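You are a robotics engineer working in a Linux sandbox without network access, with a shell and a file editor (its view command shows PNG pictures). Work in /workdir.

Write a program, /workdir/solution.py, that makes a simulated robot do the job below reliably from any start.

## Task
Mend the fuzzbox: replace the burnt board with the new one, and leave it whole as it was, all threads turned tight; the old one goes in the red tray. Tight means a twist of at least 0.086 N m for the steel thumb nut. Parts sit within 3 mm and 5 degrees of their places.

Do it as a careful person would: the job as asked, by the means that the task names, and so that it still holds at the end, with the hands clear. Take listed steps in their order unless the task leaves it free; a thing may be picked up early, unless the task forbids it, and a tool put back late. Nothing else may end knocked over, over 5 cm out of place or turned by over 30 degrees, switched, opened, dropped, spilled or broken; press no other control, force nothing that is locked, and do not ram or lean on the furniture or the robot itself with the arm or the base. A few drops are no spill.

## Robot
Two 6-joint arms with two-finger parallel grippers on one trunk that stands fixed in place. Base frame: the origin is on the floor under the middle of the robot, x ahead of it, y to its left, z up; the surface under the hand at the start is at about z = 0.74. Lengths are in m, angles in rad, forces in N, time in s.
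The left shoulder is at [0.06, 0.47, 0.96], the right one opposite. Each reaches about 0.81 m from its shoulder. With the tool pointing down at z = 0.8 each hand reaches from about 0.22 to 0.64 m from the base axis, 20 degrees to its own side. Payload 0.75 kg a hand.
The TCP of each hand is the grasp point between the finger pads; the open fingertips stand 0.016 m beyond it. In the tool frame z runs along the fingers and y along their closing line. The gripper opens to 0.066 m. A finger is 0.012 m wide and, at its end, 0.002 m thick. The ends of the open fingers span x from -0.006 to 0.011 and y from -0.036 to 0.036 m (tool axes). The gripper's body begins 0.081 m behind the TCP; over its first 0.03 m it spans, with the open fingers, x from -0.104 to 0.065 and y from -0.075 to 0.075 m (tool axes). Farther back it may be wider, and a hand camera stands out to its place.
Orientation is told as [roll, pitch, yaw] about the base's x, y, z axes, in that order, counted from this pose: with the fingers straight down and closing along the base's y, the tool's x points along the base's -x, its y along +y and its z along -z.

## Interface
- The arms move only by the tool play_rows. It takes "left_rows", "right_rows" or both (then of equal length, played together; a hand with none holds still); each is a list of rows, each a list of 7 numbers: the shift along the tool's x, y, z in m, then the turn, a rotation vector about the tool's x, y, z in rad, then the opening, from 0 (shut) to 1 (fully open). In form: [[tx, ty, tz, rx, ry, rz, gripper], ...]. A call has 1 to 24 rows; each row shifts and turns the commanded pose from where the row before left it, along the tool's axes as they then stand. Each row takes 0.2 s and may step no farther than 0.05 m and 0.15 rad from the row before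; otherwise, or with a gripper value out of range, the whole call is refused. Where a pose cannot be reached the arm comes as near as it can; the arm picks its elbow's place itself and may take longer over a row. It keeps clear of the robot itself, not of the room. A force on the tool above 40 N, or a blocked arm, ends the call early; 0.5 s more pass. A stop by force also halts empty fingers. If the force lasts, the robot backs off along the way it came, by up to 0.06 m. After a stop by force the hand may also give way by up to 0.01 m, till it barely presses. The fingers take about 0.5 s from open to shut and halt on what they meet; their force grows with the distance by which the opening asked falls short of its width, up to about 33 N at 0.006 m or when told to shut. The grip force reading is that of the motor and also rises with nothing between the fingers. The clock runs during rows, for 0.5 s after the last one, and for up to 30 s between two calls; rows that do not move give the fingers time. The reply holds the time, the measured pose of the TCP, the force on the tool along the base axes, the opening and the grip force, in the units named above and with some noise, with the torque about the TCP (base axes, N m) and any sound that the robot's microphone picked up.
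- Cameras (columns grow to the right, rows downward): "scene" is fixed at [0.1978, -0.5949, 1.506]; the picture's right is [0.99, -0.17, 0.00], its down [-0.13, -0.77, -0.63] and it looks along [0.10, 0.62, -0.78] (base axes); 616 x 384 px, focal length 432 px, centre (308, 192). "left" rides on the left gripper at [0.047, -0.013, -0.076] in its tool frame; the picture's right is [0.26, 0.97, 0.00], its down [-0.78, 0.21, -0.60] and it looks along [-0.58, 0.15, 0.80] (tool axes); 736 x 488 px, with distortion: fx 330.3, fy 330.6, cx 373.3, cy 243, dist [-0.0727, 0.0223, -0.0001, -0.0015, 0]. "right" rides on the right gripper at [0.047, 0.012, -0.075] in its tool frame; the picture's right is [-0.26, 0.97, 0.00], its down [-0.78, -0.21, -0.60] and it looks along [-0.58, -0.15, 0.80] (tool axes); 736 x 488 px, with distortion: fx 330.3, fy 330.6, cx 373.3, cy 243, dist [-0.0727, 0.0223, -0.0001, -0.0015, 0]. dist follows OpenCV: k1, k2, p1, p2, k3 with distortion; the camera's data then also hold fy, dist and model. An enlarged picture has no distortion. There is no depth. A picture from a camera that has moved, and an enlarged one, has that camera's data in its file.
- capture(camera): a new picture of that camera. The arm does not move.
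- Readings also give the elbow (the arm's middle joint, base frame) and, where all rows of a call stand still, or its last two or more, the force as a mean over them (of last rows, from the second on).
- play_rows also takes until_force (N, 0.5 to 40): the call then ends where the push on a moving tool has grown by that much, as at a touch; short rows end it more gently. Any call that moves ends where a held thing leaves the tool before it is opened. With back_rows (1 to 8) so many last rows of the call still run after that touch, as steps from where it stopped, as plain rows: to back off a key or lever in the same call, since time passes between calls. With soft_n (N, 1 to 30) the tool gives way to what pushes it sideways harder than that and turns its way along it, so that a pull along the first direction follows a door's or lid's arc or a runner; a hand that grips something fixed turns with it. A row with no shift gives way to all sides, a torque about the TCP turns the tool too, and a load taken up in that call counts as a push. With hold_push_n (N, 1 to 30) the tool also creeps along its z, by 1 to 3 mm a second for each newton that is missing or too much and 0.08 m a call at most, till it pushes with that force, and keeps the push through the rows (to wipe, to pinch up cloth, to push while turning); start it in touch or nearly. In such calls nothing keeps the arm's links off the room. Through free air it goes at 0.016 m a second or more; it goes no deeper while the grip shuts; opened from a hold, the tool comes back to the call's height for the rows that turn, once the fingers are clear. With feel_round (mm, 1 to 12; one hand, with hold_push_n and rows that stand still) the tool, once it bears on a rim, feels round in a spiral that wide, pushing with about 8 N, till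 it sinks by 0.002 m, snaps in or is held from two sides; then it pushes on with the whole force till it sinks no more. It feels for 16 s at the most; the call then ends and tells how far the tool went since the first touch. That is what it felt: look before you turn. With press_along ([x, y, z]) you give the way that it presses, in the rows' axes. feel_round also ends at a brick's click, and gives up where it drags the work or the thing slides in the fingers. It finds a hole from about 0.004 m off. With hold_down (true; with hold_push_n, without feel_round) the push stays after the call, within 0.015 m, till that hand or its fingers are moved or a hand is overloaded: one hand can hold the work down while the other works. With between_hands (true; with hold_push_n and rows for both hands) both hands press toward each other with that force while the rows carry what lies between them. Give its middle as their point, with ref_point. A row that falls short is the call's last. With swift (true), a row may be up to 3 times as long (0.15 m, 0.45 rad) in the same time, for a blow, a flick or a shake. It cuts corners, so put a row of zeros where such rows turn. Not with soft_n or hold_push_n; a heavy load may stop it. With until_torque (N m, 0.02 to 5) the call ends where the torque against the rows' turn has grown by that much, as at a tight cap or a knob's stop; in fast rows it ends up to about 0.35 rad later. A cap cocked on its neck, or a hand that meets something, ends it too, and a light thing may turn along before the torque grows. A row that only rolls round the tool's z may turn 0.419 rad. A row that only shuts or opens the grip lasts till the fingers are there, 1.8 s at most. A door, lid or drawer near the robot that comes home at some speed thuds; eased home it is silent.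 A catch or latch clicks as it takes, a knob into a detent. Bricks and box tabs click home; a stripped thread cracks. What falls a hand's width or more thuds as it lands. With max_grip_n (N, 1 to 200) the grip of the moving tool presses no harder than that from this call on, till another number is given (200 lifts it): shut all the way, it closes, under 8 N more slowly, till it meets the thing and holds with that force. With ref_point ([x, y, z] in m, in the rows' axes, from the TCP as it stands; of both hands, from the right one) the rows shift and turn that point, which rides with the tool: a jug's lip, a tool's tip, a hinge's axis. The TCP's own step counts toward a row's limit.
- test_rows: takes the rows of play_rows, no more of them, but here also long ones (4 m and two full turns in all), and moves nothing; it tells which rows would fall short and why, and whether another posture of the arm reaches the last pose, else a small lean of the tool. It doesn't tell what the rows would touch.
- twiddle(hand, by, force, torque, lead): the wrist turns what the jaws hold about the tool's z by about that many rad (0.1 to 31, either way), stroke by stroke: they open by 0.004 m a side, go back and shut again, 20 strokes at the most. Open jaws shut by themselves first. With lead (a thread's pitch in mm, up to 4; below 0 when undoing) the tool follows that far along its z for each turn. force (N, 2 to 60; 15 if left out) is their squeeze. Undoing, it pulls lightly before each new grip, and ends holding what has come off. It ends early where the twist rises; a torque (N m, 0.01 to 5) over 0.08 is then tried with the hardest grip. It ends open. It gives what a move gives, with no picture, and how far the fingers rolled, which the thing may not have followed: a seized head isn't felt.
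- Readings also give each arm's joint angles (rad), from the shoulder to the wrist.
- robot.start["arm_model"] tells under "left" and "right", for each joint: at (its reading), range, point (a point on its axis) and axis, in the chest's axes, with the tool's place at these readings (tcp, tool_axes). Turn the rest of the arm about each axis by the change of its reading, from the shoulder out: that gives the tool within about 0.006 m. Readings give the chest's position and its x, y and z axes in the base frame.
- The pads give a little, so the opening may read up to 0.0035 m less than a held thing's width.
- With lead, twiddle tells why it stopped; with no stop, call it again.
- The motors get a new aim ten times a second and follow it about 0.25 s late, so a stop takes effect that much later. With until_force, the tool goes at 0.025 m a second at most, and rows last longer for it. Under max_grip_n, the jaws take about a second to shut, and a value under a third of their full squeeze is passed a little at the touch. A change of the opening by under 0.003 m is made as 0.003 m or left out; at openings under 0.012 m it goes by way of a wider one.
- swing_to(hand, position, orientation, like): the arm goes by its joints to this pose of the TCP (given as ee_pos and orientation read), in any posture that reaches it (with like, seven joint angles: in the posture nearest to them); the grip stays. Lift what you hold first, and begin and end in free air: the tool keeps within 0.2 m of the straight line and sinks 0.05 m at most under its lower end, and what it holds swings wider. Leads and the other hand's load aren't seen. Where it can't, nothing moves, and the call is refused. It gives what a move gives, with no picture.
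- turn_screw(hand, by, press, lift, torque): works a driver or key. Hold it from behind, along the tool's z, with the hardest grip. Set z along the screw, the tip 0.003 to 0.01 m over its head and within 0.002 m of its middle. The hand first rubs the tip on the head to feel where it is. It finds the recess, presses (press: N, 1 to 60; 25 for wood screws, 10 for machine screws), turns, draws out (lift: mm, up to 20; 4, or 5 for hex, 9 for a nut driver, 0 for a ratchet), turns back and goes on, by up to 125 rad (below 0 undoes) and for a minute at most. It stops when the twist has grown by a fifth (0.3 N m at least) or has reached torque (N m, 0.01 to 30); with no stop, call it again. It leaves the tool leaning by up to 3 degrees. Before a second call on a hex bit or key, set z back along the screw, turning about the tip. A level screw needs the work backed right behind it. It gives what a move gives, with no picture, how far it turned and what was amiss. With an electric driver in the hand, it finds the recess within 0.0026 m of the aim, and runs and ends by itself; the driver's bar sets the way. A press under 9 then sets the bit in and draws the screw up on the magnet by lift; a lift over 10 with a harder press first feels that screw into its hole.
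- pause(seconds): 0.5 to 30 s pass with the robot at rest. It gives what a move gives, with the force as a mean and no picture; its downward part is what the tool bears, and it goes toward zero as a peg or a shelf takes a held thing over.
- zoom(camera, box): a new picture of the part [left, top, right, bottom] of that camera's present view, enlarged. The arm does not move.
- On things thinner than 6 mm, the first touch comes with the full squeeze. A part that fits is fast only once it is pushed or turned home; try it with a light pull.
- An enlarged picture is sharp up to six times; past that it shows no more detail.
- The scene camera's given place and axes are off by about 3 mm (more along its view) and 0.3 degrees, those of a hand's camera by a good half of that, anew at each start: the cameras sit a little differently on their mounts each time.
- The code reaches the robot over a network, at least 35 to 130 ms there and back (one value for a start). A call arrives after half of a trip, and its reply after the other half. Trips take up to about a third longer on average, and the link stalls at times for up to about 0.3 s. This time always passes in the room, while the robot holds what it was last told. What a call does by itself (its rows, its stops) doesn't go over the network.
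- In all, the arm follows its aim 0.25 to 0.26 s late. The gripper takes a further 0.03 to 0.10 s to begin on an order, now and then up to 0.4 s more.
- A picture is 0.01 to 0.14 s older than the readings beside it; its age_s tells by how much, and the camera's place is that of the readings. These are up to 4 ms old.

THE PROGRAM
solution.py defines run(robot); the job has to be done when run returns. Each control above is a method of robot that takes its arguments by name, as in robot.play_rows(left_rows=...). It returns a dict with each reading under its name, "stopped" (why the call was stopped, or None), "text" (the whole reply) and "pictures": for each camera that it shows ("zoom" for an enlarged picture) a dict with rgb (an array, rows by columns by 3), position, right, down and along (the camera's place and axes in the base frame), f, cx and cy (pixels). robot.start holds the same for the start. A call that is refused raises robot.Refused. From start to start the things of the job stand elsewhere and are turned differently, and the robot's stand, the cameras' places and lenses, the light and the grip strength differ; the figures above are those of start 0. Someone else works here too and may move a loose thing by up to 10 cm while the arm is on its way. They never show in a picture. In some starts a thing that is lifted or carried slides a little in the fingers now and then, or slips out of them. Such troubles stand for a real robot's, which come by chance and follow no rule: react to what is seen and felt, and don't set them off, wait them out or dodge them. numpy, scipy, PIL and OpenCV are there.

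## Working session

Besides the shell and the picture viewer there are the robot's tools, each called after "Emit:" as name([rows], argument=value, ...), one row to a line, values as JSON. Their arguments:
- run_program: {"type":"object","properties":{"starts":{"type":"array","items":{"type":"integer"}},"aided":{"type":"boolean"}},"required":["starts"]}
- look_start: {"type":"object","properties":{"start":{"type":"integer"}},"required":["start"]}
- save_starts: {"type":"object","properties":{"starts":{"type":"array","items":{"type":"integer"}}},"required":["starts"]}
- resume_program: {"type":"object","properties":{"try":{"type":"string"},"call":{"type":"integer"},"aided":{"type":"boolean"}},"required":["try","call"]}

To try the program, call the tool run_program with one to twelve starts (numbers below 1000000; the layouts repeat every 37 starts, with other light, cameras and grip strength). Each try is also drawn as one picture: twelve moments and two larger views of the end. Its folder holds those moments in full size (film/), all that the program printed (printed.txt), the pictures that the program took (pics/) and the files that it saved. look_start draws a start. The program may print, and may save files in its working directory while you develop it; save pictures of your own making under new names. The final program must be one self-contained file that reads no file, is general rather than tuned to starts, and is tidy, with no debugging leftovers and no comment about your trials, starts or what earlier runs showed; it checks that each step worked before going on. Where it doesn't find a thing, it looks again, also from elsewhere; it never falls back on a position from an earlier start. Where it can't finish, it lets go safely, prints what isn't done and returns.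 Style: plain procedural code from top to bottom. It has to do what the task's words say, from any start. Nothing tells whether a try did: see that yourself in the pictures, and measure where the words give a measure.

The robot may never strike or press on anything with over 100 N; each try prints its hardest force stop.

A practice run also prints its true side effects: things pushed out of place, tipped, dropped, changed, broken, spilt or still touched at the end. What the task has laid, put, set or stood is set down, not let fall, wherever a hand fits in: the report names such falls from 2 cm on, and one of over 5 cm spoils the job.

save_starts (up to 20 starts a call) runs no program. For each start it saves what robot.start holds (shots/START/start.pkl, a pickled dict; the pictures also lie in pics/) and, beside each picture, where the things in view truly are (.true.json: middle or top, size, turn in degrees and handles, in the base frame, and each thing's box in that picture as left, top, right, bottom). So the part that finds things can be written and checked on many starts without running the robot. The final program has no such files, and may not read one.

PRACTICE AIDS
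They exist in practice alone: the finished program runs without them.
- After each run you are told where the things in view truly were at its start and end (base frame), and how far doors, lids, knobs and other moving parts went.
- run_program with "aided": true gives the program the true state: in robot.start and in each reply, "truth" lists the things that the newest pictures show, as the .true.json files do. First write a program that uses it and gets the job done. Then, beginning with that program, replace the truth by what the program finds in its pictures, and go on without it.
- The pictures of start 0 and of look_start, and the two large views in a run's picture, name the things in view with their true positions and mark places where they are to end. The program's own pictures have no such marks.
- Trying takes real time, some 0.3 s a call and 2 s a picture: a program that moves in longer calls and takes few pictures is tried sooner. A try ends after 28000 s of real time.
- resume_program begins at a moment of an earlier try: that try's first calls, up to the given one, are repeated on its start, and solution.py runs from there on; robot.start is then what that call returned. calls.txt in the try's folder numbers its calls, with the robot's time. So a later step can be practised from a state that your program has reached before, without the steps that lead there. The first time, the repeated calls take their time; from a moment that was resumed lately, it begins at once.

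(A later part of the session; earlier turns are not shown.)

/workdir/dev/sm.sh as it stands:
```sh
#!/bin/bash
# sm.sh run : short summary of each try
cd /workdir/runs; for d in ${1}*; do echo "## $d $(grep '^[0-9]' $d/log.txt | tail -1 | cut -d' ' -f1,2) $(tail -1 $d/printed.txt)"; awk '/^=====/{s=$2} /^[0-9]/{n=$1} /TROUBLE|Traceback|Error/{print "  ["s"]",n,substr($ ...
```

Emit:
run_program(starts=[124,125,126,127,128,129,130,131,132,133,134,135])

```text
start 124: the program ran to its end; ended at 1713 s after 1058 calls; force stops 0; side effects: none; picture: runs/050_start124/film.png
truly, at the start (base frame, m): fuzzbox case middle [0.352, 0.002, 0.769], turned -58.0 degrees; fuzzbox cover middle [0.352, 0.002, 0.793], turned -58.0 degrees; new board middle [0.363, 0.326, 0.756], turned -70.0 degrees; steel thumb nut middle [0.31, 0.043, 0.789], turned -58.0 degrees; steel thumb nut middle [0.37, -0.054, 0.789], turned -58.0 degrees; cream pedal knob middle [0.372, 0.043, 0.793], turned -58.0 degrees; cream pedal knob middle [0.397, 0.002, 0.793], turned -58.0 degrees; red tray top [0.322, -0.244, 0.744], turned -74.0 degrees; fuzzbox leaflet middle [0.59, 0.023, 0.873], turned -91.0 degrees; blue spares tray middle [0.363, 0.326, 0.746], turned -70.0 degrees; red tray middle [0.322, -0.244, 0.752], turned -74.0 degrees; red patch lead middle [0.642, 0.38, 0.748]; grey cable mat middle [0.68, 0.405, 0.742], turned -90.0 degrees
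truly, at the end (base frame, m): fuzzbox case middle [0.35, 0.004, 0.769], turned -60.0 degrees; fuzzbox cover middle [0.35, 0.003, 0.793], turned -59.0 degrees; steel thumb nut middle [0.309, 0.046, 0.789], turned 65.0 degrees; steel thumb nut middle [0.367, -0.053, 0.789], turned 121.0 degrees; cream pedal knob middle [0.371, 0.044, 0.793], turned -65.0 degrees; cream pedal knob middle [0.395, 0.002, 0.793], turned -62.0 degrees; burnt board middle [0.325, -0.244, 0.756], turned -165.0 degrees; red tray top [0.322, -0.244, 0.744], turned -74.0 degrees; blue spares tray middle [0.363, 0.326, 0.746], turned -70.0 degrees; red tray middle [0.322, -0.244, 0.752], turned -74.0 degrees; yellow plug middle [0.621, -0.416, 0.751], turned 0.0 degrees; red plug middle [0.621, 0.486, 0.751], turned 0.0 degrees; red patch lead middle [0.642, 0.38, 0.748]; yellow patch lead middle [0.641, -0.31, 0.748]; yellow plug middle [0.661, -0.416, 0.751], turned 0.0 degrees; red plug middle [0.661, 0.486, 0.751], turned 0.0 degrees
Trouble: the left hand was stopped: stopped in row 9 (left hand): the held thing left the tool; the commanded pose is now the measured one
Trouble: the left hand was stopped: stopped in row 12 (left hand): the held thing left the tool; the commanded pose is now the measured one
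The fuzzbox is mended.

start 125: the program ran to its end; ended at 1720 s after 1158 calls; force stops 0; side effects: none; picture: runs/050_start125/film.png
truly, at the start (base frame, m): fuzzbox case middle [0.35, 0.077, 0.769], turned -108.0 degrees; fuzzbox cover middle [0.35, 0.077, 0.793], turned -108.0 degrees; new board middle [0.367, 0.357, 0.756], turned -66.0 degrees; steel thumb nut middle [0.354, 0.136, 0.789], turned -108.0 degrees; steel thumb nut middle [0.319, 0.027, 0.789], turned -108.0 degrees; cream pedal knob middle [0.393, 0.088, 0.793], turned -108.0 degrees; cream pedal knob middle [0.378, 0.043, 0.793], turned -108.0 degrees; red tray top [0.402, -0.186, 0.744], turned -62.0 degrees; red tray middle [0.402, -0.186, 0.752], turned -62.0 degrees; blue spares tray middle [0.367, 0.357, 0.746], turned -66.0 degrees; fuzzbox leaflet middle [0.618, 0.096, 0.873], turned -85.0 degrees; red patch lead middle [0.642, 0.43, 0.748]; grey cable mat middle [0.68, 0.455, 0.742], turned -90.0 degrees; blue patch lead middle [0.719, 0.43, 0.748]; yellow patch lead middle [0.641, -0.26, 0.748]
truly, at the end (base frame, m): fuzzbox case middle [0.345, 0.08, 0.769], turned -108.0 degrees; fuzzbox cover middle [0.344, 0.08, 0.793], turned -108.0 degrees; steel thumb nut middle [0.349, 0.138, 0.789], turned 69.0 degrees; steel thumb nut middle [0.314, 0.03, 0.789], turned 42.0 degrees; cream pedal knob middle [0.388, 0.091, 0.793], turned -102.0 degrees; cream pedal knob middle [0.373, 0.045, 0.793], turned -112.0 degrees; burnt board middle [0.403, -0.189, 0.756], turned -152.0 degrees; red tray top [0.402, -0.186, 0.744], turned -62.0 degrees; blue spares tray middle [0.367, 0.357, 0.746], turned -66.0 degrees; red tray middle [0.402, -0.186,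 0.752], turned -62.0 degrees; yellow plug middle [0.621, -0.366, 0.751], turned 0.0 degrees; red patch lead middle [0.642, 0.43, 0.748]; red plug middle [0.621, 0.536, 0.751], turned 0.0 degrees; yellow plug middle [0.661, -0.366, 0.751], turned 0.0 degrees; yellow patch lead middle [0.641, -0.26, 0.748]; fuzzbox leaflet middle [0.618, 0.096, 0.873], turned -85.0 degrees
Trouble: the fuzzbox is no longer where it was
Trouble: the cover does not go onto its seat
The fuzzbox is mended.

start 126: the program ran to its end; ended at 1561 s after 1010 calls; force stops 0; side effects: none; picture: runs/050_start126/film.png
truly, at the start (base frame, m): fuzzbox case middle [0.457, 0.026, 0.769], turned -96.0 degrees; fuzzbox cover middle [0.457, 0.026, 0.793], turned -96.0 degrees; new board middle [0.498, 0.343, 0.756], turned -82.0 degrees; steel thumb nut middle [0.45, 0.084, 0.789], turned -96.0 degrees; steel thumb nut middle [0.437, -0.029, 0.789], turned -96.0 degrees; cream pedal knob middle [0.497, 0.045, 0.793], turned -96.0 degrees; cream pedal knob middle [0.492, -0.002, 0.793], turned -96.0 degrees; red tray top [0.544, -0.244, 0.744], turned -105.0 degrees; blue spares tray middle [0.498, 0.343, 0.746], turned -82.0 degrees; red tray middle [0.544, -0.244, 0.752], turned -105.0 degrees; fuzzbox leaflet middle [0.735, 0.035, 0.873], turned -90.0 degrees
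truly, at the end (base frame, m): fuzzbox case middle [0.455, 0.026, 0.769], turned -97.0 degrees; fuzzbox cover middle [0.455, 0.027, 0.793], turned -97.0 degrees; steel thumb nut middle [0.449, 0.085, 0.789], turned 88.0 degrees; steel thumb nut middle [0.434, -0.028, 0.789], turned 104.0 degrees; cream pedal knob middle [0.496, 0.045, 0.793], turned -90.0 degrees; cream pedal knob middle [0.49, -0.002, 0.793], turned -99.0 degrees; burnt board middle [0.545, -0.245, 0.756], turned 164.0 degrees; red tray top [0.544, -0.244, 0.744], turned -105.0 degrees; red tray middle [0.544, -0.244, 0.752], turned -105.0 degrees
The fuzzbox is mended.

start 127: the program ran to its end; ended at 1458 s after 954 calls; force stops 0; side effects: none; picture: runs/050_start127/film.png
truly, at the start (base frame, m): fuzzbox case middle [0.407, 0.048, 0.769], turned -101.0 degrees; fuzzbox cover middle [0.407, 0.048, 0.793], turned -101.0 degrees; new board middle [0.324, 0.39, 0.756], turned -117.0 degrees; steel thumb nut middle [0.405, 0.106, 0.789], turned -101.0 degrees; steel thumb nut middle [0.382, -0.006, 0.789], turned -101.0 degrees; cream pedal knob middle [0.449, 0.064, 0.793], turned -101.0 degrees; cream pedal knob middle [0.44, 0.017, 0.793], turned -101.0 degrees; red tray top [0.426, -0.252, 0.744], turned -113.0 degrees; blue spares tray middle [0.324, 0.39, 0.746], turned -117.0 degrees; red tray middle [0.426, -0.252, 0.752], turned -113.0 degrees; fuzzbox leaflet middle [0.667, 0.079, 0.873], turned -91.0 degrees
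truly, at the end (base frame, m): fuzzbox case middle [0.402, 0.05, 0.769], turned -101.0 degrees; fuzzbox cover middle [0.402, 0.049, 0.793], turned -101.0 degrees; steel thumb nut middle [0.399, 0.108, 0.789], turned 90.0 degrees; steel thumb nut middle [0.377, -0.004, 0.789], turned 78.0 degrees; cream pedal knob middle [0.444, 0.066, 0.793], turned -91.0 degrees; cream pedal knob middle [0.434, 0.019, 0.793], turned -92.0 degrees; burnt board middle [0.428, -0.252, 0.756], turned -113.0 degrees; red tray top [0.426, -0.252, 0.744], turned -113.0 degrees; blue spares tray middle [0.324, 0.39, 0.746], turned -117.0 degrees; red tray middle [0.426, -0.252, 0.752], turned -113.0 degrees; yellow plug middle [0.671, -0.366, 0.751], turned 0.0 degrees; red patch lead middle [0.692, 0.43, 0.748]
Trouble: the right nut is no longer where it was
The fuzzbox is mended.

start 128: the program ran to its end; ended at 1636 s after 1050 calls; force stops 0; side effects: none; picture: runs/050_start128/film.png
truly, at the start (base frame, m): fuzzbox case middle [0.358, -0.062, 0.769], turned -97.0 degrees; fuzzbox cover middle [0.358, -0.062, 0.793], turned -97.0 degrees; new board middle [0.355, 0.224, 0.756], turned -122.0 degrees; steel thumb nut middle [0.351, -0.003, 0.789], turned -97.0 degrees; steel thumb nut middle [0.338, -0.117, 0.789], turned -97.0 degrees; cream pedal knob middle [0.399, -0.043, 0.793], turned -97.0 degrees; cream pedal knob middle [0.393, -0.09, 0.793], turned -97.0 degrees; red tray top [0.357, -0.322, 0.744], turned -116.0 degrees; red tray middle [0.357, -0.322, 0.752], turned -116.0 degrees; blue spares tray middle [0.355, 0.224, 0.746], turned -122.0 degrees; fuzzbox leaflet middle [0.644, -0.067, 0.873], turned -93.0 degrees; yellow patch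 lead middle [0.691, -0.41, 0.748]
truly, at the end (base frame, m): fuzzbox case middle [0.355, -0.066, 0.769], turned -95.0 degrees; fuzzbox cover middle [0.356, -0.067, 0.793], turned -95.0 degrees; steel thumb nut middle [0.347, -0.008, 0.789], turned 58.0 degrees; steel thumb nut middle [0.336, -0.121, 0.789], turned 98.0 degrees; cream pedal knob middle [0.395, -0.046, 0.793], turned -98.0 degrees; cream pedal knob middle [0.391, -0.093, 0.793], turned -98.0 degrees; burnt board middle [0.358, -0.322, 0.756], turned -116.0 degrees; red tray top [0.357, -0.322, 0.744], turned -116.0 degrees; red tray middle [0.357, -0.322, 0.752], turned -116.0 degrees; blue spares tray middle [0.355, 0.224, 0.746], turned -122.0 degrees; red plug middle [0.671, 0.386, 0.751], turned 0.0 degrees
Trouble: the left hand was stopped: stopped in row 15 (left hand): the held thing left the tool; the commanded pose is now the measured one
The fuzzbox is mended.

start 129: the program ran to its end; ended at 1530 s after 1005 calls; force stops 0; side effects: none; picture: runs/050_start129/film.png
truly, at the start (base frame, m): fuzzbox case middle [0.32, -0.033, 0.769], turned -115.0 degrees; fuzzbox cover middle [0.32, -0.033, 0.793], turned -115.0 degrees; new board middle [0.387, 0.217, 0.756], turned -114.0 degrees; steel thumb nut middle [0.331, 0.025, 0.789], turned -115.0 degrees; steel thumb nut middle [0.283, -0.078, 0.789], turned -115.0 degrees; cream pedal knob middle [0.365, -0.027, 0.793], turned -115.0 degrees; cream pedal knob middle [0.344, -0.071, 0.793], turned -115.0 degrees; red tray top [0.351, -0.284, 0.744], turned -68.0 degrees; blue spares tray middle [0.387, 0.217, 0.746], turned -114.0 degrees; red tray middle [0.351, -0.284, 0.752], turned -68.0 degrees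; fuzzbox leaflet middle [0.592, 0.001, 0.873], turned -92.0 degrees; yellow patch lead middle [0.641, -0.36, 0.748]; yellow plug middle [0.621, -0.466, 0.751], turned 0.0 degrees
truly, at the end (base frame, m): fuzzbox case middle [0.316, -0.036, 0.769], turned -113.0 degrees; fuzzbox cover middle [0.317, -0.037, 0.793], turned -113.0 degrees; steel thumb nut middle [0.325, 0.022, 0.789], turned 80.0 degrees; steel thumb nut middle [0.281, -0.083, 0.789], turned 30.0 degrees; cream pedal knob middle [0.361, -0.028, 0.793], turned -105.0 degrees; cream pedal knob middle [0.342, -0.073, 0.793], turned -115.0 degrees; burnt board middle [0.352, -0.285, 0.756], turned -158.0 degrees; red tray top [0.351, -0.284, 0.744], turned -68.0 degrees; red tray middle [0.351, -0.284, 0.752], turned -68.0 degrees; blue spares tray middle [0.387, 0.217, 0.746], turned -115.0 degrees; red plug middle [0.621, 0.436, 0.751], turned 0.0 degrees; yellow plug middle [0.621, -0.466, 0.751], turned 0.0 degrees; red patch lead middle [0.642, 0.33, 0.748]; yellow patch lead middle [0.641, -0.36, 0.748]; red plug middle [0.661, 0.436, 0.751], turned 0.0 degrees; yellow plug middle [0.661, -0.466, 0.751], turned 0.0 degrees
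The fuzzbox is mended.

start 130: the program ran to its end; ended at 1579 s after 1020 calls; force stops 0; side effects: none; picture: runs/050_start130/film.png
truly, at the start (base frame, m): fuzzbox case middle [0.382, -0.059, 0.769], turned -79.0 degrees; fuzzbox cover middle [0.382, -0.059, 0.793], turned -79.0 degrees; new board middle [0.346, 0.239, 0.756], turned -68.0 degrees; steel thumb nut middle [0.357, -0.006, 0.789], turned -79.0 degrees; steel thumb nut middle [0.379, -0.118, 0.789], turned -79.0 degrees; cream pedal knob middle [0.414, -0.028, 0.793], turned -79.0 degrees; cream pedal knob middle [0.424, -0.075, 0.793], turned -79.0 degrees; red tray top [0.273, -0.281, 0.744], turned -74.0 degrees; red tray middle [0.273, -0.281, 0.752], turned -74.0 degrees; blue spares tray middle [0.346, 0.239, 0.746], turned -68.0 degrees; fuzzbox leaflet middle [0.592, -0.029, 0.873], turned -90.0 degrees; yellow patch lead middle [0.641, -0.36, 0.748]; yellow plug middle [0.621, -0.466, 0.751], turned 0.0 degrees; black cable mat middle [0.68, -0.385, 0.742], turned -90.0 degrees
truly, at the end (base frame, m): fuzzbox case middle [0.378, -0.059, 0.769], turned -79.0 degrees; fuzzbox cover middle [0.378, -0.059, 0.793], turned -79.0 degrees; steel thumb nut middle [0.353, -0.006, 0.789], turned 73.0 degrees; steel thumb nut middle [0.375, -0.118, 0.789], turned 122.0 degrees; cream pedal knob middle [0.411, -0.028, 0.793], turned -86.0 degrees; cream pedal knob middle [0.42, -0.075, 0.793], turned -83.0 degrees; burnt board middle [0.271, -0.281, 0.756], turned -164.0 degrees; red tray top [0.273, -0.281, 0.744], turned -74.0 degrees; red tray middle [0.273, -0.281, 0.752], turned -74.0 degrees; blue spares tray middle [0.346, 0.239, 0.746], turned -68.0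 degrees; yellow plug middle [0.621, -0.466, 0.751], turned 0.0 degrees; red plug middle [0.621, 0.436, 0.751], turned 0.0 degrees; yellow patch lead middle [0.641, -0.36, 0.748]; red patch lead middle [0.642, 0.33, 0.748]; yellow plug middle [0.661, -0.466, 0.751], turned 0.0 degrees; red plug middle [0.661, 0.436, 0.751], turned 0.0 degrees
The fuzzbox is mended.

start 131: the program ran to its end; ended at 1542 s after 1019 calls; force stops 0; side effects: none; picture: runs/050_start131/film.png
truly, at the start (base frame, m): fuzzbox case middle [0.38, 0.014, 0.769], turned -67.0 degrees; fuzzbox cover middle [0.38, 0.014, 0.793], turned -67.0 degrees; new board middle [0.319, 0.315, 0.756], turned -82.0 degrees; steel thumb nut middle [0.345, 0.06, 0.789], turned -67.0 degrees; steel thumb nut middle [0.39, -0.044, 0.789], turned -67.0 degrees; cream pedal knob middle [0.406, 0.051, 0.793], turned -67.0 degrees; cream pedal knob middle [0.425, 0.007, 0.793], turned -67.0 degrees; red tray top [0.347, -0.288, 0.744], turned -98.0 degrees; blue spares tray middle [0.319, 0.315, 0.746], turned -82.0 degrees; red tray middle [0.347, -0.288, 0.752], turned -98.0 degrees; fuzzbox leaflet middle [0.668, 0.027, 0.873], turned -83.0 degrees
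truly, at the end (base frame, m): fuzzbox case middle [0.377, 0.017, 0.769], turned -67.0 degrees; fuzzbox cover middle [0.377, 0.017, 0.793], turned -67.0 degrees; steel thumb nut middle [0.341, 0.064, 0.789], turned 94.0 degrees; steel thumb nut middle [0.386, -0.041, 0.789], turned 110.0 degrees; cream pedal knob middle [0.402, 0.054, 0.793], turned -57.0 degrees; cream pedal knob middle [0.421, 0.01, 0.793], turned -70.0 degrees; burnt board middle [0.346, -0.287, 0.756], turned 171.0 degrees; red tray top [0.347, -0.288, 0.744], turned -98.0 degrees; blue spares tray middle [0.319, 0.315, 0.746], turned -82.0 degrees; red tray middle [0.347, -0.288, 0.752], turned -98.0 degrees; yellow plug middle [0.671, -0.416, 0.751], turned 0.0 degrees; yellow patch lead middle [0.691, -0.31, 0.748]; red plug middle [0.671, 0.486, 0.751], turned 0.0 degrees; red patch lead middle [0.692, 0.38, 0.748]
Trouble: the right nut is no longer where it was
Trouble: the left hand was stopped: stopped in row 13 (left hand): the held thing left the tool; the commanded pose is now the measured one
The fuzzbox is mended.

start 132: the program ran to its end; ended at 1517 s after 964 calls; force stops 0; side effects: none; picture: runs/050_start132/film.png
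truly, at the start (base frame, m): fuzzbox case middle [0.397, 0.016, 0.769], turned -92.0 degrees; fuzzbox cover middle [0.397, 0.016, 0.793], turned -92.0 degrees; new board middle [0.384, 0.346, 0.756], turned -64.0 degrees; steel thumb nut middle [0.385, 0.073, 0.789], turned -92.0 degrees; steel thumb nut middle [0.381, -0.041, 0.789], turned -92.0 degrees; cream pedal knob middle [0.436, 0.038, 0.793], turned -92.0 degrees; cream pedal knob middle [0.434, -0.01, 0.793], turned -92.0 degrees; red tray top [0.447, -0.277, 0.744], turned -80.0 degrees; red tray middle [0.447, -0.277, 0.752], turned -80.0 degrees; blue spares tray middle [0.384, 0.346, 0.746], turned -64.0 degrees; fuzzbox leaflet middle [0.663, 0.028, 0.873], turned -82.0 degrees; yellow patch lead middle [0.691, -0.31, 0.748]
truly, at the end (base frame, m): fuzzbox case middle [0.395, 0.018, 0.769], turned -94.0 degrees; fuzzbox cover middle [0.394, 0.018, 0.793], turned -94.0 degrees; steel thumb nut middle [0.384, 0.076, 0.789], turned 60.0 degrees; steel thumb nut middle [0.377, -0.038, 0.789], turned 78.0 degrees; cream pedal knob middle [0.434, 0.04, 0.793], turned -84.0 degrees; cream pedal knob middle [0.431, -0.008, 0.793], turned -97.0 degrees; burnt board middle [0.447, -0.277, 0.756], turned -169.0 degrees; red tray top [0.447, -0.277, 0.744], turned -80.0 degrees; blue spares tray middle [0.384, 0.346, 0.746], turned -64.0 degrees; red tray middle [0.447, -0.277, 0.752], turned -80.0 degrees; yellow plug middle [0.671, -0.416, 0.751], turned 0.0 degrees; red plug middle [0.671, 0.486, 0.751], turned 0.0 degrees; yellow patch lead middle [0.691, -0.31, 0.748]
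The fuzzbox is mended.

start 133: the program ran to its end; ended at 1372 s after 936 calls; force stops 0; side effects: none; picture: runs/050_start133/film.png
truly, at the start (base frame, m): fuzzbox case middle [0.387, 0.12, 0.769], turned -80.0 degrees; fuzzbox cover middle [0.387, 0.12, 0.793], turned -80.0 degrees; new board middle [0.266, 0.356, 0.756], turned -65.0 degrees; steel thumb nut middle [0.364, 0.174, 0.789], turned -80.0 degrees; steel thumb nut middle [0.383, 0.062, 0.789], turned -80.0 degrees; cream pedal knob middle [0.421, 0.15, 0.793], turned -80.0 degrees; cream pedal knob middle [0.429, 0.103, 0.793], turned -80.0 degrees; red tray top [0.309, -0.131, 0.744], turned -104.0 degrees; red tray middle [0.309, -0.131, 0.752], turned -104.0 degrees; fuzzbox leaflet middle [0.604, 0.14, 0.873], turned -93.0 degrees; blue spares tray middle [0.266, 0.356, 0.746], turned -65.0 degrees; yellow patch lead middle [0.641, -0.21, 0.748]
truly, at the end (base frame, m): fuzzbox case middle [0.385, 0.12, 0.769], turned -81.0 degrees; fuzzbox cover middle [0.384, 0.121, 0.793], turned -81.0 degrees; steel thumb nut middle [0.362, 0.174, 0.789], turned 87.0 degrees; steel thumb nut middle [0.38, 0.062, 0.793], turned -149.0 degrees; cream pedal knob middle [0.418, 0.15, 0.793], turned -82.0 degrees; cream pedal knob middle [0.426, 0.102, 0.793], turned -75.0 degrees; burnt board middle [0.308, -0.13, 0.756], turned -104.0 degrees; red tray top [0.309, -0.131, 0.744], turned -104.0 degrees; blue spares tray middle [0.266, 0.356, 0.746], turned -65.0 degrees; red tray middle [0.309, -0.131, 0.752], turned -104.0 degrees; yellow plug middle [0.621, -0.316, 0.751], turned 0.0 degrees; fuzzbox leaflet middle [0.604, 0.14, 0.873], turned -93.0 degrees; red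 patch lead middle [0.642, 0.48, 0.748]; yellow plug middle [0.661, -0.316, 0.751], turned 0.0 degrees; red plug middle [0.621, 0.586, 0.751], turned 0.0 degrees
Trouble: the fuzzbox is no longer where it was
Trouble: the fuzzbox is no longer where it was
Trouble: the fuzzbox is no longer where it was
Trouble: the fuzzbox is no longer where it was
Not done: tighten the right nut

start 134: the program ran to its end; ended at 1491 s after 980 calls; force stops 0; side effects: none; picture: runs/050_start134/film.png
truly, at the start (base frame, m): fuzzbox case middle [0.341, -0.008, 0.769], turned -82.0 degrees; fuzzbox cover middle [0.341, -0.008, 0.793], turned -82.0 degrees; new board middle [0.323, 0.227, 0.756], turned -105.0 degrees; steel thumb nut middle [0.319, 0.047, 0.789], turned -82.0 degrees; steel thumb nut middle [0.335, -0.066, 0.789], turned -82.0 degrees; cream pedal knob middle [0.375, 0.021, 0.793], turned -82.0 degrees; cream pedal knob middle [0.382, -0.026, 0.793], turned -82.0 degrees; red tray top [0.36, -0.341, 0.744], turned -84.0 degrees; blue spares tray middle [0.323, 0.227, 0.746], turned -105.0 degrees; red tray middle [0.36, -0.341, 0.752], turned -84.0 degrees; fuzzbox leaflet middle [0.592, -0.027, 0.873], turned -90.0 degrees; yellow patch lead middle [0.641, -0.36, 0.748]
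truly, at the end (base frame, m): fuzzbox case middle [0.341, -0.008, 0.769], turned -84.0 degrees; fuzzbox cover middle [0.341, -0.008, 0.793], turned -84.0 degrees; steel thumb nut middle [0.321, 0.047, 0.789], turned 64.0 degrees; steel thumb nut middle [0.333, -0.066, 0.789], turned 111.0 degrees; cream pedal knob middle [0.376, 0.02, 0.793], turned -80.0 degrees; cream pedal knob middle [0.381, -0.028, 0.793], turned -89.0 degrees; burnt board middle [0.36, -0.34, 0.756], turned -174.0 degrees; red tray top [0.36, -0.341, 0.744], turned -84.0 degrees; red tray middle [0.36, -0.341, 0.752], turned -84.0 degrees; blue spares tray middle [0.323, 0.227, 0.746], turned -105.0 degrees; yellow plug middle [0.621, -0.466, 0.751], turned 0.0 degrees; yellow patch lead middle [0.641, -0.36, 0.748]; red patch lead middle [0.642, 0.33, 0.748]; yellow plug middle [0.661, -0.466, 0.751], turned 0.0 degrees; grey cable mat middle [0.68, 0.355, 0.742], turned -90.0 degrees; black cable mat middle [0.68, -0.385, 0.742], turned -90.0 degrees
The fuzzbox is mended.

start 135: the program ran to its end; ended at 1563 s after 1004 calls; force stops 0; side effects: none; picture: runs/050_start135/film.png
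truly, at the start (base frame, m): fuzzbox case middle [0.425, 0.023, 0.769], turned -80.0 degrees; fuzzbox cover middle [0.425, 0.023, 0.793], turned -80.0 degrees; new board middle [0.393, 0.258, 0.756], turned -86.0 degrees; steel thumb nut middle [0.401, 0.076, 0.789], turned -80.0 degrees; steel thumb nut middle [0.421, -0.036, 0.789], turned -80.0 degrees; cream pedal knob middle [0.458, 0.053, 0.793], turned -80.0 degrees; cream pedal knob middle [0.467, 0.005, 0.793], turned -80.0 degrees; red tray top [0.414, -0.281, 0.744], turned -94.0 degrees; red tray middle [0.414, -0.281, 0.752], turned -94.0 degrees; blue spares tray middle [0.393, 0.258, 0.746], turned -86.0 degrees; fuzzbox leaflet middle [0.658, 0.019, 0.873], turned -91.0 degrees
truly, at the end (base frame, m): fuzzbox case middle [0.422, 0.023, 0.769], turned -81.0 degrees; fuzzbox cover middle [0.422, 0.024, 0.793], turned -81.0 degrees; steel thumb nut middle [0.4, 0.078, 0.789], turned 98.0 degrees; steel thumb nut middle [0.417, -0.035, 0.789], turned 119.0 degrees; cream pedal knob middle [0.456, 0.053, 0.793], turned -72.0 degrees; cream pedal knob middle [0.463, 0.005, 0.793], turned -84.0 degrees; burnt board middle [0.414, -0.283, 0.756], turned 176.0 degrees; red tray top [0.414, -0.281, 0.744], turned -94.0 degrees; red tray middle [0.414, -0.281, 0.752], turned -94.0 degrees; blue spares tray middle [0.393, 0.258, 0.746], turned -86.0 degrees; yellow plug middle [0.671, -0.416, 0.751], turned 0.0 degrees
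The fuzzbox is mended.
```

```bash
cd /workdir/dev; ./sm.sh 050; cat rng.sh; cat show.py
```

```text
## 050_start124 1058 1712s The fuzzbox is mended.
  [6] 480 732s set_down l [356.5 130.7 840.9] F [-1  0  1] Tz 0.03 w 0.0/24 stopped in row 9 (left hand): the held thing left the tool; the commanded pose is now the measured one STOP
  [6] 480 TROUBLE take_off_cover the left hand was stopped: stopped in row 9 (left hand): the held thing left the tool; the commanded pose is now the measured o
  [6] TROUBLE take_off_cover the left hand was stopped: stopped in row 9 (left hand): the held thing left the tool; the commanded pose is now the measured one
  [17] 1030 1672s shift_box l [331.   -8.3 818.6] F [-4  7  0] Tz 0.02 w 0.0/24 stopped in row 12 (left hand): the held thing left the tool; the commanded pose is now the measured one STOP
  [17] 1034 TROUBLE put_back_box the left hand was stopped: stopped in row 12 (left hand): the held thing left the tool; the commanded pose is now the measured on
  [17] TROUBLE put_back_box the left hand was stopped: stopped in row 12 (left hand): the held thing left the tool; the commanded pose is now the measured one
## 050_start125 1158 1720s The fuzzbox is mended.
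  [4] 259 TROUBLE take_off_nut the fuzzbox is no longer where it was
  [10] 750 TROUBLE put_on the cover does not go onto its seat
## 050_start126 1010 1561s The fuzzbox is mended.
## 050_start127 954 1458s The fuzzbox is mended.
  [13] 699 TROUBLE put_on the right nut is no longer where it was
## 050_start128 1050 1636s The fuzzbox is mended.
  [6] 476 701s lift_off l [343.9 -40.6 830.1] F [-2  3 -1] Tz 0.07 w 0.0/24 stopped in row 15 (left hand): the held thing left the tool; the commanded pose is now the measured one STOP
  [6] 476 TROUBLE take_off_cover the left hand was stopped: stopped in row 15 (left hand): the held thing left the tool; the commanded pose is now the measured 
  [6] TROUBLE take_off_cover the left hand was stopped: stopped in row 15 (left hand): the held thing left the tool; the commanded pose is now the measured one
## 050_start129 1005 1530s The fuzzbox is mended.
## 050_start130 1020 1579s The fuzzbox is mended.
## 050_start131 1019 1542s The fuzzbox is mended.
  [13] 752 TROUBLE put_on the right nut is no longer where it was
  [17] 991 1504s shift_box l [350.8  -6.9 811. ] F [-4  9  0] Tz 0.04 w 0.0/26 stopped in row 13 (left hand): the held thing left the tool; the commanded pose is now the measured one STOP
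  [17] 995 TROUBLE put_back_box the left hand was stopped: stopped in row 13 (left hand): the held thing left the tool; the commanded pose is now the measured on
  [17] TROUBLE put_back_box the left hand was stopped: stopped in row 13 (left hand): the held thing left the tool; the commanded pose is now the measured one
## 050_start132 964 1517s The fuzzbox is mended.
## 050_start133 936 1372s Not done: tighten the right nut
  [14] 782 TROUBLE tighten the fuzzbox is no longer where it was
  [14] 798 TROUBLE tighten the fuzzbox is no longer where it was
  [14] 842 TROUBLE tighten the fuzzbox is no longer where it was
  [14] 858 TROUBLE tighten the fuzzbox is no longer where it was
## 050_start134 980 1491s The fuzzbox is mended.
## 050_start135 1004 1563s The fuzzbox is mended.
#!/bin/bash
# rng.sh run from to [width]
cd /workdir/runs; awk -v a=$2 -v b=$3 '/^[0-9]/{n=$1+0} n>=a&&n<=b' $(ls -d ${1}* | tail -1)/log.txt | grep -v "look . pause" | cut -c1-${4:-130} | head -${5:-60}
"""show.py run cols scale n..."""
import sys;sys.path.insert(0,'/workdir/dev')
from harness import *;from dbg import draw;from mont import mont
M=load();ims=[]
run=os.path.basename(sorted(glob.glob('/workdir/runs/'+sys.argv[1]+'*'))[-1])
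for a in sys.argv[4:]:
    if ':' in a: r,a=a.split(':');run=os.path.basename(sorted(glob.glob('/workdir/runs/'+r+'*'))[0])
    F=getfits(run);n=int(a);v=getview(M,run,n);im=np.clip(v['rgb'][:,:,::-1]+(1-v['free'][...,None])*np.array([25,0,0]),0,255).astype(np.uint8)
    for m,who,name,shape,g,p,s in F:
        if m!=n: continue
        if who=='check_hold': p=v['tool']@p
        for u in M.project(v,M.carry(p,M.outline(v,shape,p)[0])): cv2.circle(im,tuple(np.round(u*16).astype(int)),12,(0,255,0) if who!='check_hold' else (255,255,0),-1,cv2.LINE_AA,4)
        cv2.putText(im,'%s %d %s %.2f'%(run,n,name,s),(5,20 if who=='check_hold' else 40),0,.55,(0,255,255),2)
    ims.append(im)
mont(ims,int(sys.argv[2]),float(sys.argv[3]))
```

```bash
cd /workdir/dev; ./rng.sh 050_start133 755 860 150 140 | grep -v "grip\|bear" | head -110
```

```text
755 1124s reach_for l [288.9 519.  758.8] F [0 2 2] Tz -0.04 w 34.6/0
756 1125s take_hold l [288.9 519.1 758.7] F [0 2 3] Tz -0.04 w 19.6/28
757 1127s pick_up l [288.2 517.4 779.6] F [-2  0 -6] Tz -0.04 w 19.6/28
758 1132s sight_seat l [335.7 224.7 807.6] F [-4  5  0] Tz -0.05 w 19.6/28
759 1137s sight_seat l [372.7  12.  845.2] F [ 1  0 -4] Tz 0.03 w 19.6/28
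  fit 761 check_hold sup 0.62 d [ 0.1  0.3 -0.1  0.  -0.1 -0. ]
  see 761 glimpse fuzzbox sup 0.92 at [385.1  84.9 783.3] d [ 0.4  0.1 -0.3  0.   0.   0.2]
  fit 761 sight_seat sup 0.68 d [ 0.2 -0.3 -0.   0.  -0.   0. ]
762 1140s lower_in l [362.   27.4 830.4] F [  9 -13  -3] Tz -0.06 w 19.6/28
763 1141s lower_in l [363.   27.9 827.4] F [ 8 -9 -1] Tz -0.02 w 19.6/28
764 1142s lower_in l [362.9  28.5 819.1] F [ 0 -2  2] Tz 0.07 w 19.6/28
765 1143s lower_in l [362.4  29.5 814.5] F [-4  5  1] Tz 0.06 w 19.6/28
aim the right nut [-0.7  1.2  8.6  5.7  4.6 -1.5] [0. 0. 0.]
766 1145s lower_in l [363.1  28.6 805.4] F [ 0 -2  6] Tz 0.0 w 19.6/28
   over seat -0.5 [-0.   0.3 -0.5  4.   4.2 -1. ]
767 1146s let_go l [362.6  28.8 805.7] F [-5  5 -4] Tz 0.0 w 19.6/28
768 1147s let_go l [362.6  29.5 805.5] F [-1  2 -1] Tz 0.0 w 33.6/0
769 1149s withdraw l [362.   29.7 839. ] F [-2  1 -5] Tz -0.03 w 33.6/0
===== 14 tighten the right nut
770 1151s look_from l [357.6  94.4 857.2] F [ 2 -2  3] Tz -0.13 w 65.6/0
  see 772 glimpse fuzzbox sup 0.83 at [383.6  85.6 783.6] d [-1.5  0.7  0.3  0.1  0.  -0.7]
773 1154s look_from l [361.8  31.7 847.6] F [ 2 -1  2] Tz -0.09 w 65.6/0
  see 775 glimpse fuzzbox sup 0.85 at [384.   85.8 783.3] d [ 0.4  0.2 -0.3  0.1 -0.1 -0.1]
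776 1156s reach_for l [360.2  31.6 835.9] F [ 2 -2  3] Tz -0.08 w 34.6/0
777 1158s reach_for l [361.   30.3 822.2] F [ 0 -1  3] Tz -0.09 w 34.6/0
778 1159s reach_for l [359.5  31.2 812.5] F [ 2 -2  2] Tz 0.06 w 34.6/0
779 1160s reach_for l [359.1  31.9 806.1] F [ 3 -2  3] Tz -0.01 w 34.6/0
780 1161s wind_back l [359.2  33.2 803.5] F [ 1 -2  2] Tz -0.06 w 41.6/0
781 1163s wind_back l [359.1  33.9 802.6] F [-1  2  2] Tz -0.1 w 41.6/0
  see 783 glimpse fuzzbox sup 0.50 at [384.   85.4 783.4] d [ 0.  -0.4  0.1  0.2  0.1  0.2]
  see 783 glimpse fuzzbox sup 0.51 at [384.1  85.3 783.4] d [ 0.1 -0.5  0.2  0.2  0.2  0.1]
TROUBLE tighten the fuzzbox is no longer where it was
784 1166s rest l [358.1  33.9 881.5] F [ 0  0 -5] Tz 0.03 w 41.6/0
785 1169s swing l swing_to [291.  375.1 971.8] F [ 6 -2  2] Tz 0.07 w 41.6/0
786 1172s look_from l [354.7  97.2 855.6] F [-2  4  2] Tz 0.06 w 65.6/0
  see 788 glimpse fuzzbox sup 0.83 at [383.5  86.2 783.6] d [-0.5  0.4  0.4  0.1  0.   0.1]
789 1176s look_from l [358.7  31.  847. ] F [ 2 -2  4] Tz 0.03 w 65.6/0
  see 791 glimpse fuzzbox sup 0.87 at [384.   85.9 783.5] d [ 0.5 -0.2 -0.1  0.1 -0.1 -0.1]
792 1178s reach_for l [359.7  31.9 836.7] F [ 2 -3  3] Tz 0.04 w 34.6/0
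793 1180s reach_for l [358.8  35.3 817.6] F [-8 10  1] Tz -0.06 w 34.6/0
794 1180s reach_for l [359.7  32.2 811.4] F [-2  2  2] Tz 0.08 w 34.6/0
795 1182s reach_for l [361.7  31.3 806.4] F [ 3 -4  1] Tz 0.03 w 34.6/0
796 1183s wind_back l [361.4  32.2 806.2] F [-2  1  1] Tz 0.07 w 41.6/0
797 1185s wind_back l [360.3  33.1 804.2] F [-1  4  2] Tz -0.1 w 41.6/0
  see 799 glimpse fuzzbox sup 0.49 at [384.   85.4 783.3] d [ 0.  -0.5 -0.1  0.1  0.1  0.3]
  see 799 glimpse fuzzbox sup 0.49 at [384.   85.4 783.4] d [ 0.1 -0.6 -0.1  0.1  0.1  0.2]
TROUBLE tighten the fuzzbox is no longer where it was
800 1188s rest l [360.7  32.  884.2] F [ 1  0 -4] Tz 0.06 w 41.6/0
801 1190s swing l swing_to [292.5 374.4 973.6] F [ 5 -4  2] Tz 0.08 w 41.6/0
802 1194s look_from l [353.2  98.9 853.4] F [-7  9  1] Tz 0.08 w 65.6/0
  see 804 glimpse fuzzbox sup 0.81 at [383.6  85.6 783.6] d [-0.4 -0.3  0.2  0.   0.   0.1]
805 1197s look_from l [361.   27.4 849.6] F [ 1 -1  3] Tz 0.05 w 65.6/0
  see 807 glimpse fuzzbox sup 0.87 at [384.2  86.  783.6] d [ 0.6  0.4 -0.   0.1  0.  -0.1]
808 1199s reach_for l [359.3  29.9 838.5] F [ 2 -3  2] Tz 0.07 w 34.6/0
809 1201s reach_for l [359.4  32.  822.1] F [-1  1  3] Tz 0.07 w 34.6/0
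810 1202s reach_for l [360.9  31.5 813.5] F [ 0 -2  3] Tz -0.12 w 34.6/0
811 1203s reach_for l [360.9  32.4 806.1] F [ 1 -2  3] Tz -0.06 w 34.6/0
812 1204s wind_back l [360.6  32.8 803.5] F [ 3 -5  1] Tz -0.05 w 41.6/0
813 1206s wind_back l [360.2  34.5 803.2] F [-4  6  2] Tz -0.05 w 41.6/0
  see 815 glimpse fuzzbox sup 0.51 at [383.7  85.5 783.4] d [-0.5 -0.5 -0.2  0.1  0.1  0.4]
  see 815 glimpse fuzzbox sup 0.52 at [383.8  85.5 783.4] d [-0.4 -0.5 -0.2  0.1  0.1  0.3]
816 1208s wind_back l [360.5  33.3 802.6] F [-3  4 -2] Tz 0.04 w 41.6/0
817 1209s wind_back l [361.1  30.8 808.8] F [  8 -11  -2] Tz 0.07 w 41.6/0
818 1210s wind_back l [360.1  32.5 809.4] F [-3  4  1] Tz -0.07 w 41.6/0
819 1211s wind_back l [360.9  31.8 804.2] F [-4  6  3] Tz -0.11 w 41.6/0
820 1212s wind_back l [359.   33.3 804.1] F [-5  9  0] Tz -0.12 w 41.6/0
821 1213s wind_back l [359.   31.  804.5] F [ 2 -1 -3] Tz 0.06 w 41.6/0
822 1214s wind_back l [359.8  31.4 805.3] F [ 3 -4 -4] Tz -0.04 w 41.6/0
   wind [-0.2 -0.6 -0.7 -0.2 -1.8 -4.4] 4.6
823 1216s wind_back l [360.3  31.4 806.7] F [  8 -12   0] Tz -0.05 w 20.8/28
824 1217s wind_back l [360.   32.2 806.1] F [0 1 2] Tz 0.01 w 20.8/29
825 1220s screw l until_torque=0.08 [357.7  32.3 805.2] F [ 4 -7  6] Tz 0.1 w 20.8/28
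826 1221s wind_back l [357.3  32.3 805.2] F [ 2 -2  0] Tz 0.0 w 20.8/28
827 1222s wind_back l [357.9  31.6 805.4] F [ 2 -4 -2] Tz 0.03 w 41.8/0
828 1226s wind_back l [357.9  31.8 805.9] F [ 5 -6 -4] Tz -0.1 w 41.8/0
  see 830 glimpse fuzzbox sup 0.52 at [382.3  85.8 783.1] d [-1.4  0.3 -0.2  0.3  0.2 -1.2]
  see 830 glimpse fuzzbox sup 0.49 at [382.2  85.8 783.1] d [-1.5  0.2 -0.2  0.2  0.1 -1.2]
831 1228s wind_back l [356.5  33.2 803.7] F [  8 -12  -3] Tz 0.1 w 41.8/0
832 1228s wind_back l [356.3  33.3 805.5] F [-3  4 -2] Tz 0.07 w 41.8/0
833 1229s wind_back l [357.8  31.6 807.4] F [-3  4 -1] Tz -0.03 w 41.8/0
834 1230s wind_back l [358.3  30.9 806.3] F [ 4 -7  0] Tz -0.02 w 41.8/0
835 1231s wind_back l [357.7  33.2 806.1] F [-2  2  3] Tz -0.05 w 41.8/0
   wind [0.3 0.6 1.  1.4 0.5 1.5] 3.9
836 1232s wind_back l [357.3  33.8 806. ] F [-6  6  2] Tz 0.09 w 20.8/28
837 1233s wind_back l [357.4  33.8 805.9] F [-1  2  5] Tz 0.03 w 20.8/28
838 1237s screw l until_torque=0.08 [353.8  34.3 805.2] F [-6  5  6] Tz 0.12 w 20.6/28
839 1238s wind_back l [353.2  34.4 805. ] F [-3  5 -6] Tz -0.06 w 20.6/28
840 1239s wind_back l [352.5  34.5 805.5] F [-4  5 -4] Tz -0.08 w 41.8/0
841 1243s wind_back l [354.4  33.  806.2] F [ 3 -5 -2] Tz -0.08 w 41.8/0
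  see 843 glimpse fuzzbox sup 0.48 at [380.6  87.  783. ] d [-1.7  1.3 -0.1  0.3  0.2 -1.4]
  see 843 glimpse fuzzbox sup 0.49 at [380.7  86.8 783. ] d [-1.6  1.1 -0.1  0.2  0.2 -1.5]
TROUBLE tighten the fuzzbox is no longer where it was
844 1245s rest l [353.1  33.6 883. ] F [ 0  0 -5] Tz -0.09 w 41.8/0
845 1248s swing l swing_to [294.  375.2 972.9] F [ 5 -4  2] Tz 0.09 w 41.8/0
846 1252s look_from l [352.9  98.1 853.2] F [-5  9  1] Tz 0.1 w 65.8/0
  see 848 glimpse fuzzbox sup 0.82 at [380.6  87.2 783.7] d [-1.7  1.4  0.5  0.1  0.1 -1.9]
849 1255s look_from l [356.4  31.9 846.7] F [ 2 -2  3] Tz 0.08 w 65.8/0
  see 851 glimpse fuzzbox sup 0.80 at [381.1  87.3 783.5] d [ 0.5  0.1 -0.2  0.1 -0.1 -0.1]
852 1257s reach_for l [355.6  32.4 835.2] F [ 2 -2  3] Tz 0.07 w 34.7/0
853 1258s reach_for l [354.4  34.1 821.2] F [ 1 -2  3] Tz 0.05 w 34.7/0
854 1260s reach_for l [353.9  33.7 811.2] F [ 2 -1  4] Tz -0.04 w 34.7/0
855 1261s reach_for l [353.9  34.4 804.8] F [ 1 -1  2] Tz -0.05 w 34.7/0
856 1261s wind_back l [355.1  34.4 804. ] F [ 3 -2  4] Tz -0.07 w 41.8/0
857 1264s wind_back l [354.3  35.5 802.1] F [ 4 -4  2] Tz -0.08 w 41.8/0
  see 859 glimpse fuzzbox sup 0.48 at [380.7  86.8 783.3] d [-0.4 -0.5 -0.2  0.2  0.2  0.5]
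  see 859 glimpse fuzzbox sup 0.48 at [380.7  86.8 783.3] d [-0.4 -0.5 -0.2  0.2  0.2  0.5]
TROUBLE tighten the fuzzbox is no longer where it was
860 1266s rest l [352.7  36.  882.7] F [-1  1 -5] Tz -0.08 w 41.8/0
```

```bash
cd /workdir/dev; python3 show.py 050_start133 3 0.7 782 798 842 858 050_start125:259 050_start127:699 050_start131:752
```

```text
Traceback (most recent call last):
  File "/workdir/dev/show.py", line 8, in <module>
    F=getfits(run);n=int(a);v=getview(M,run,n);im=np.clip(v['rgb'][:,:,::-1]+(1-v['free'][...,None])*np.array([25,0,0]),0,255).astype(np.uint8)
                              ~~~~~~~^^^^^^^^^
  File "/workdir/dev/harness.py", line 103, in getview
    d=pickle.load(open(f'/workdir/runs/{run}/views/{n:03d}.pkl','rb'))
                  ~~~~^^^^^^^^^^^^^^^^^^^^^^^^^^^^^^^^^^^^^^^^^^^^^^^
FileNotFoundError: [Errno 2] No such file or directory: '/workdir/runs/050_start133/views/782.pkl'
```

View /tmp/a.png

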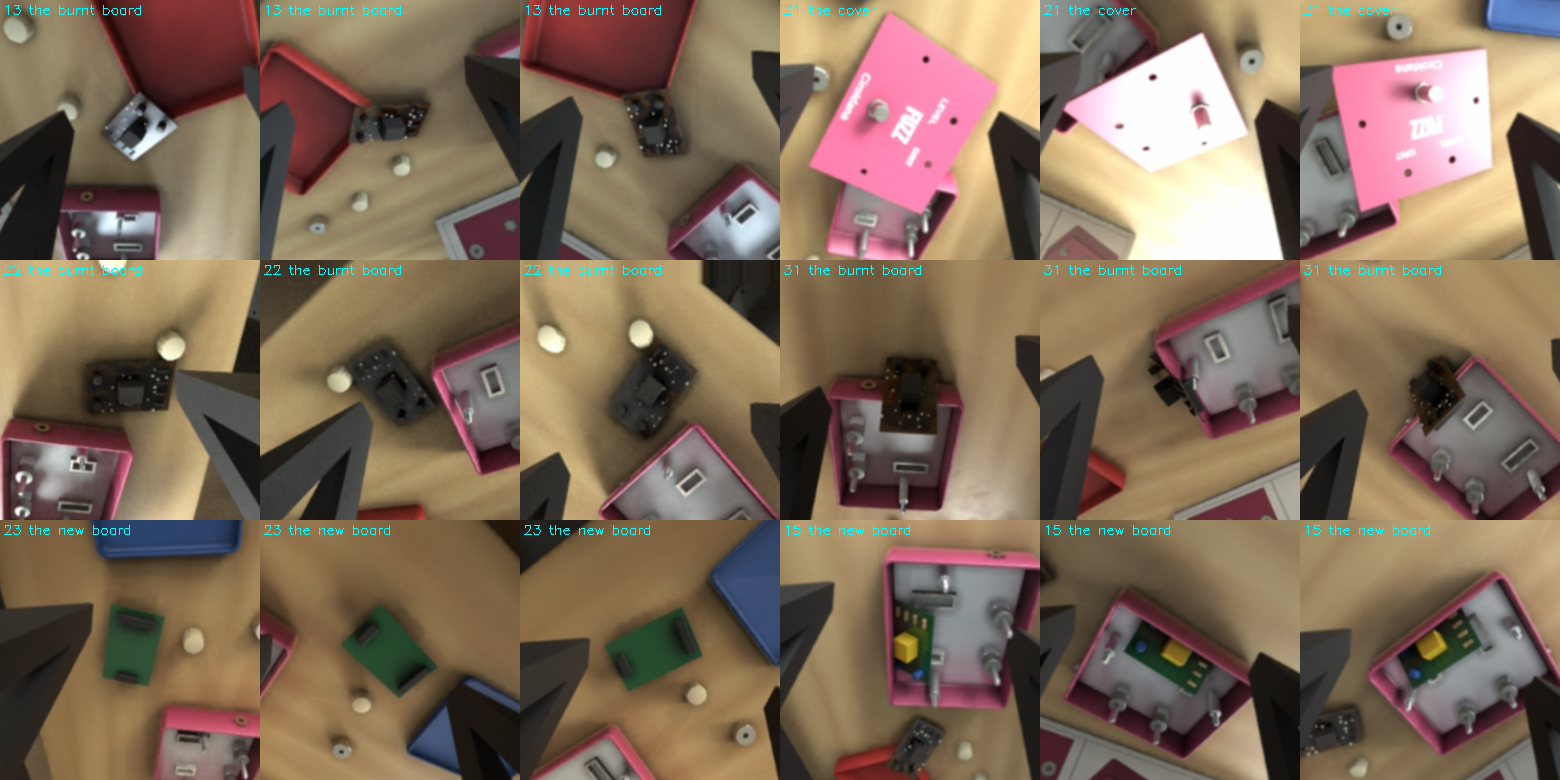

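```bash
cd /workdir/dev; python3 show.py 050_start133 3 0.7 783 843 050_start125:260 050_start127:700 050_start131:753; ./rng.sh 050_start125 252 266; ./rng.sh 050_start127 694 712;  ./rng.sh 050_start131 748 765
```

```text
253 367s reach_for l [369.8 113.1 830.8] F [ 1 -2  3] Tz -0.03 w 34.9/0
254 369s reach_for l [368.3 113.5 816.3] F [ 2 -2  3] Tz 0.01 w 34.9/0
255 370s reach_for l [368.1 113.6 806.3] F [ 2 -3  2] Tz 0.1 w 34.9/0
256 371s reach_for l [368.1 113.7 800.2] F [ 2 -2  3] Tz 0.09 w 34.9/0
257 372s wind_back l [367.6 114.  798.8] F [-2  3  1] Tz -0.01 w 42.1/0
258 374s wind_back l [374.2 122.  797.7] F [1 3 2] Tz 0.14 w 41.4/0
  see 260 glimpse fuzzbox sup 0.02 at [375.2  50.8 784.2] d [-2.1  0.6  1.1  0.   0.   1.3]
  see 260 glimpse fuzzbox sup 0.00 at [361.8  32.  782.9] d [-15.5 -18.2  -0.3  -0.   -0.   -4.5]
TROUBLE take_off_nut the fuzzbox is no longer where it was
261 376s rest l [371.5 120.9 881.6] F [ 0  0 -5] Tz 0.06 w 42.1/0
262 379s swing l swing_to [289.2 376.  972.5] F [ 5 -3  0] Tz -0.07 w 42.1/0
263 381s look_from l [ 330.1  435.  1002.5] F [-8  1 -2] Tz -0.11 w 65.9/0
266 386s look_from l [ 287.2  125.4 1001.4] F [-7  8 -4] Tz -0.04 w 65.9/0
694 1059s swing r swing_to [ 315.7 -375.5  973.9] F [0 0 0] Tz 0.01 w 65.8/0
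===== 13 put_on the right nut
695 1062s look_from r [ 310.1 -152.6  833.1] F [0 0 3] Tz -0.05 w 65.8/0
  see 697 glimpse right nut sup 0.67 at [ 321.2 -146.5  740. ] d [-0.8  0.5 -0.   0.   0.  -0. ]
  see 697 glimpse right nut sup 0.67 at [ 321.2 -146.5  740. ] d [-0.8  0.5 -0.   0.   0.  -0. ]
698 1066s look_from r [ 333.4 -141.5  800.4] F [2 1 3] Tz -0.06 w 65.8/0
  see 700 glimpse right nut sup 0.00 at [ 321.2 -146.5  740. ] d [0. 0. 0. 0. 0. 0.]
  see 700 glimpse right nut sup 0.00 at [ 325.2 -150.5  740. ] d [ 4. -4.  0.  0.  0.  0.]
TROUBLE put_on the right nut is no longer where it was
701 1069s rest r [ 332.7 -140.4  884.4] F [ 0  1 -5] Tz -0.01 w 65.8/0
702 1070s swing r swing_to [ 317.6 -372.2  973.3] F [5 3 0] Tz 0.08 w 65.8/0
703 1074s look_from r [ 307.2 -151.9  832.1] F [1 1 2] Tz -0.11 w 65.8/0
  see 705 glimpse right nut sup 0.00 at [ 321.2 -146.5  740. ] d [0. 0. 0. 0. 0. 0.]
  see 705 glimpse right nut sup 0.00 at [ 325.2 -148.5  740. ] d [ 4. -2.  0.  0.  0.  0.]
706 1078s look_from r [ 281.8 -129.7  822.6] F [1 1 3] Tz 0.07 w 65.8/0
  see 708 glimpse right nut sup 0.00 at [ 321.2 -146.5  740. ] d [0. 0. 0. 0. 0. 0.]
  see 708 glimpse right nut sup 0.00 at [ 321.2 -146.5  740. ] d [ 0. -0.  0.  0.  0.  0.]
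709 1082s look_from r [ 281.3 -159.4  951.7] F [-5 -7 -1] Tz -0.13 w 65.8/0
  see 711 scan right nut sup 0.82 at [388.2 -98.4 739.8] d [67.  48.1 -0.2  0.   0.   0. ]
712 1086s look_from r [ 374.4 -105.5  830.7] F [-4 -2  2] Tz -0.1 w 65.8/0
748 1121s look_from r [ 389.9 -166.4  833.3] F [2 1 2] Tz -0.11 w 65.8/0
  see 750 glimpse right nut sup 0.80 at [ 399.7 -168.1  740. ] d [ 0.3  0.6 -0.  -0.   0.  -0. ]
751 1125s look_from r [ 416.6 -156.8  797.4] F [0 0 2] Tz -0.05 w 65.8/0
  see 753 glimpse right nut sup 0.00 at [ 399.7 -168.1  740. ] d [0. 0. 0. 0. 0. 0.]
  see 753 glimpse right nut sup 0.00 at [ 381.8 -176.1  740. ] d [-18.  -8.   0.  -0.   0.  -0.]
TROUBLE put_on the right nut is no longer where it was
754 1127s rest r [ 415.7 -157.4  884.4] F [ 0  0 -4] Tz 0.0 w 65.8/0
755 1129s swing r swing_to [ 322.2 -368.2  972.7] F [6 2 0] Tz 0.12 w 65.8/0
756 1132s look_from r [ 389.9 -166.2  833.6] F [2 1 2] Tz -0.06 w 65.8/0
  see 758 glimpse right nut sup 0.00 at [ 399.7 -168.1  740. ] d [0. 0. 0. 0. 0. 0.]
  see 758 glimpse right nut sup 0.00 at [ 417.7 -158.1  740. ] d [18. 10.  0.  0.  0.  0.]
759 1137s look_from r [ 367.5 -138.4  822.7] F [1 1 3] Tz 0.09 w 65.8/0
  see 761 glimpse right nut sup 0.00 at [ 399.7 -168.1  740. ] d [0. 0. 0. 0. 0. 0.]
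  see 761 glimpse right nut sup 0.00 at [ 417.7 -178.1  740. ] d [ 18. -10.   0.   0.   0.   0.]
762 1141s look_from r [ 366.2 -167.1  952.7] F [-8 -7 -2] Tz -0.12 w 65.8/0
  see 764 scan right nut sup 0.35 at [ 303.6 -275.1  740. ] d [ -96.1 -107.    -0.     0.     0.    -0. ]
765 1145s look_from r [ 336.6 -118.4  942.2] F [ 6  6 -1] Tz 0.08 w 65.8/0
```

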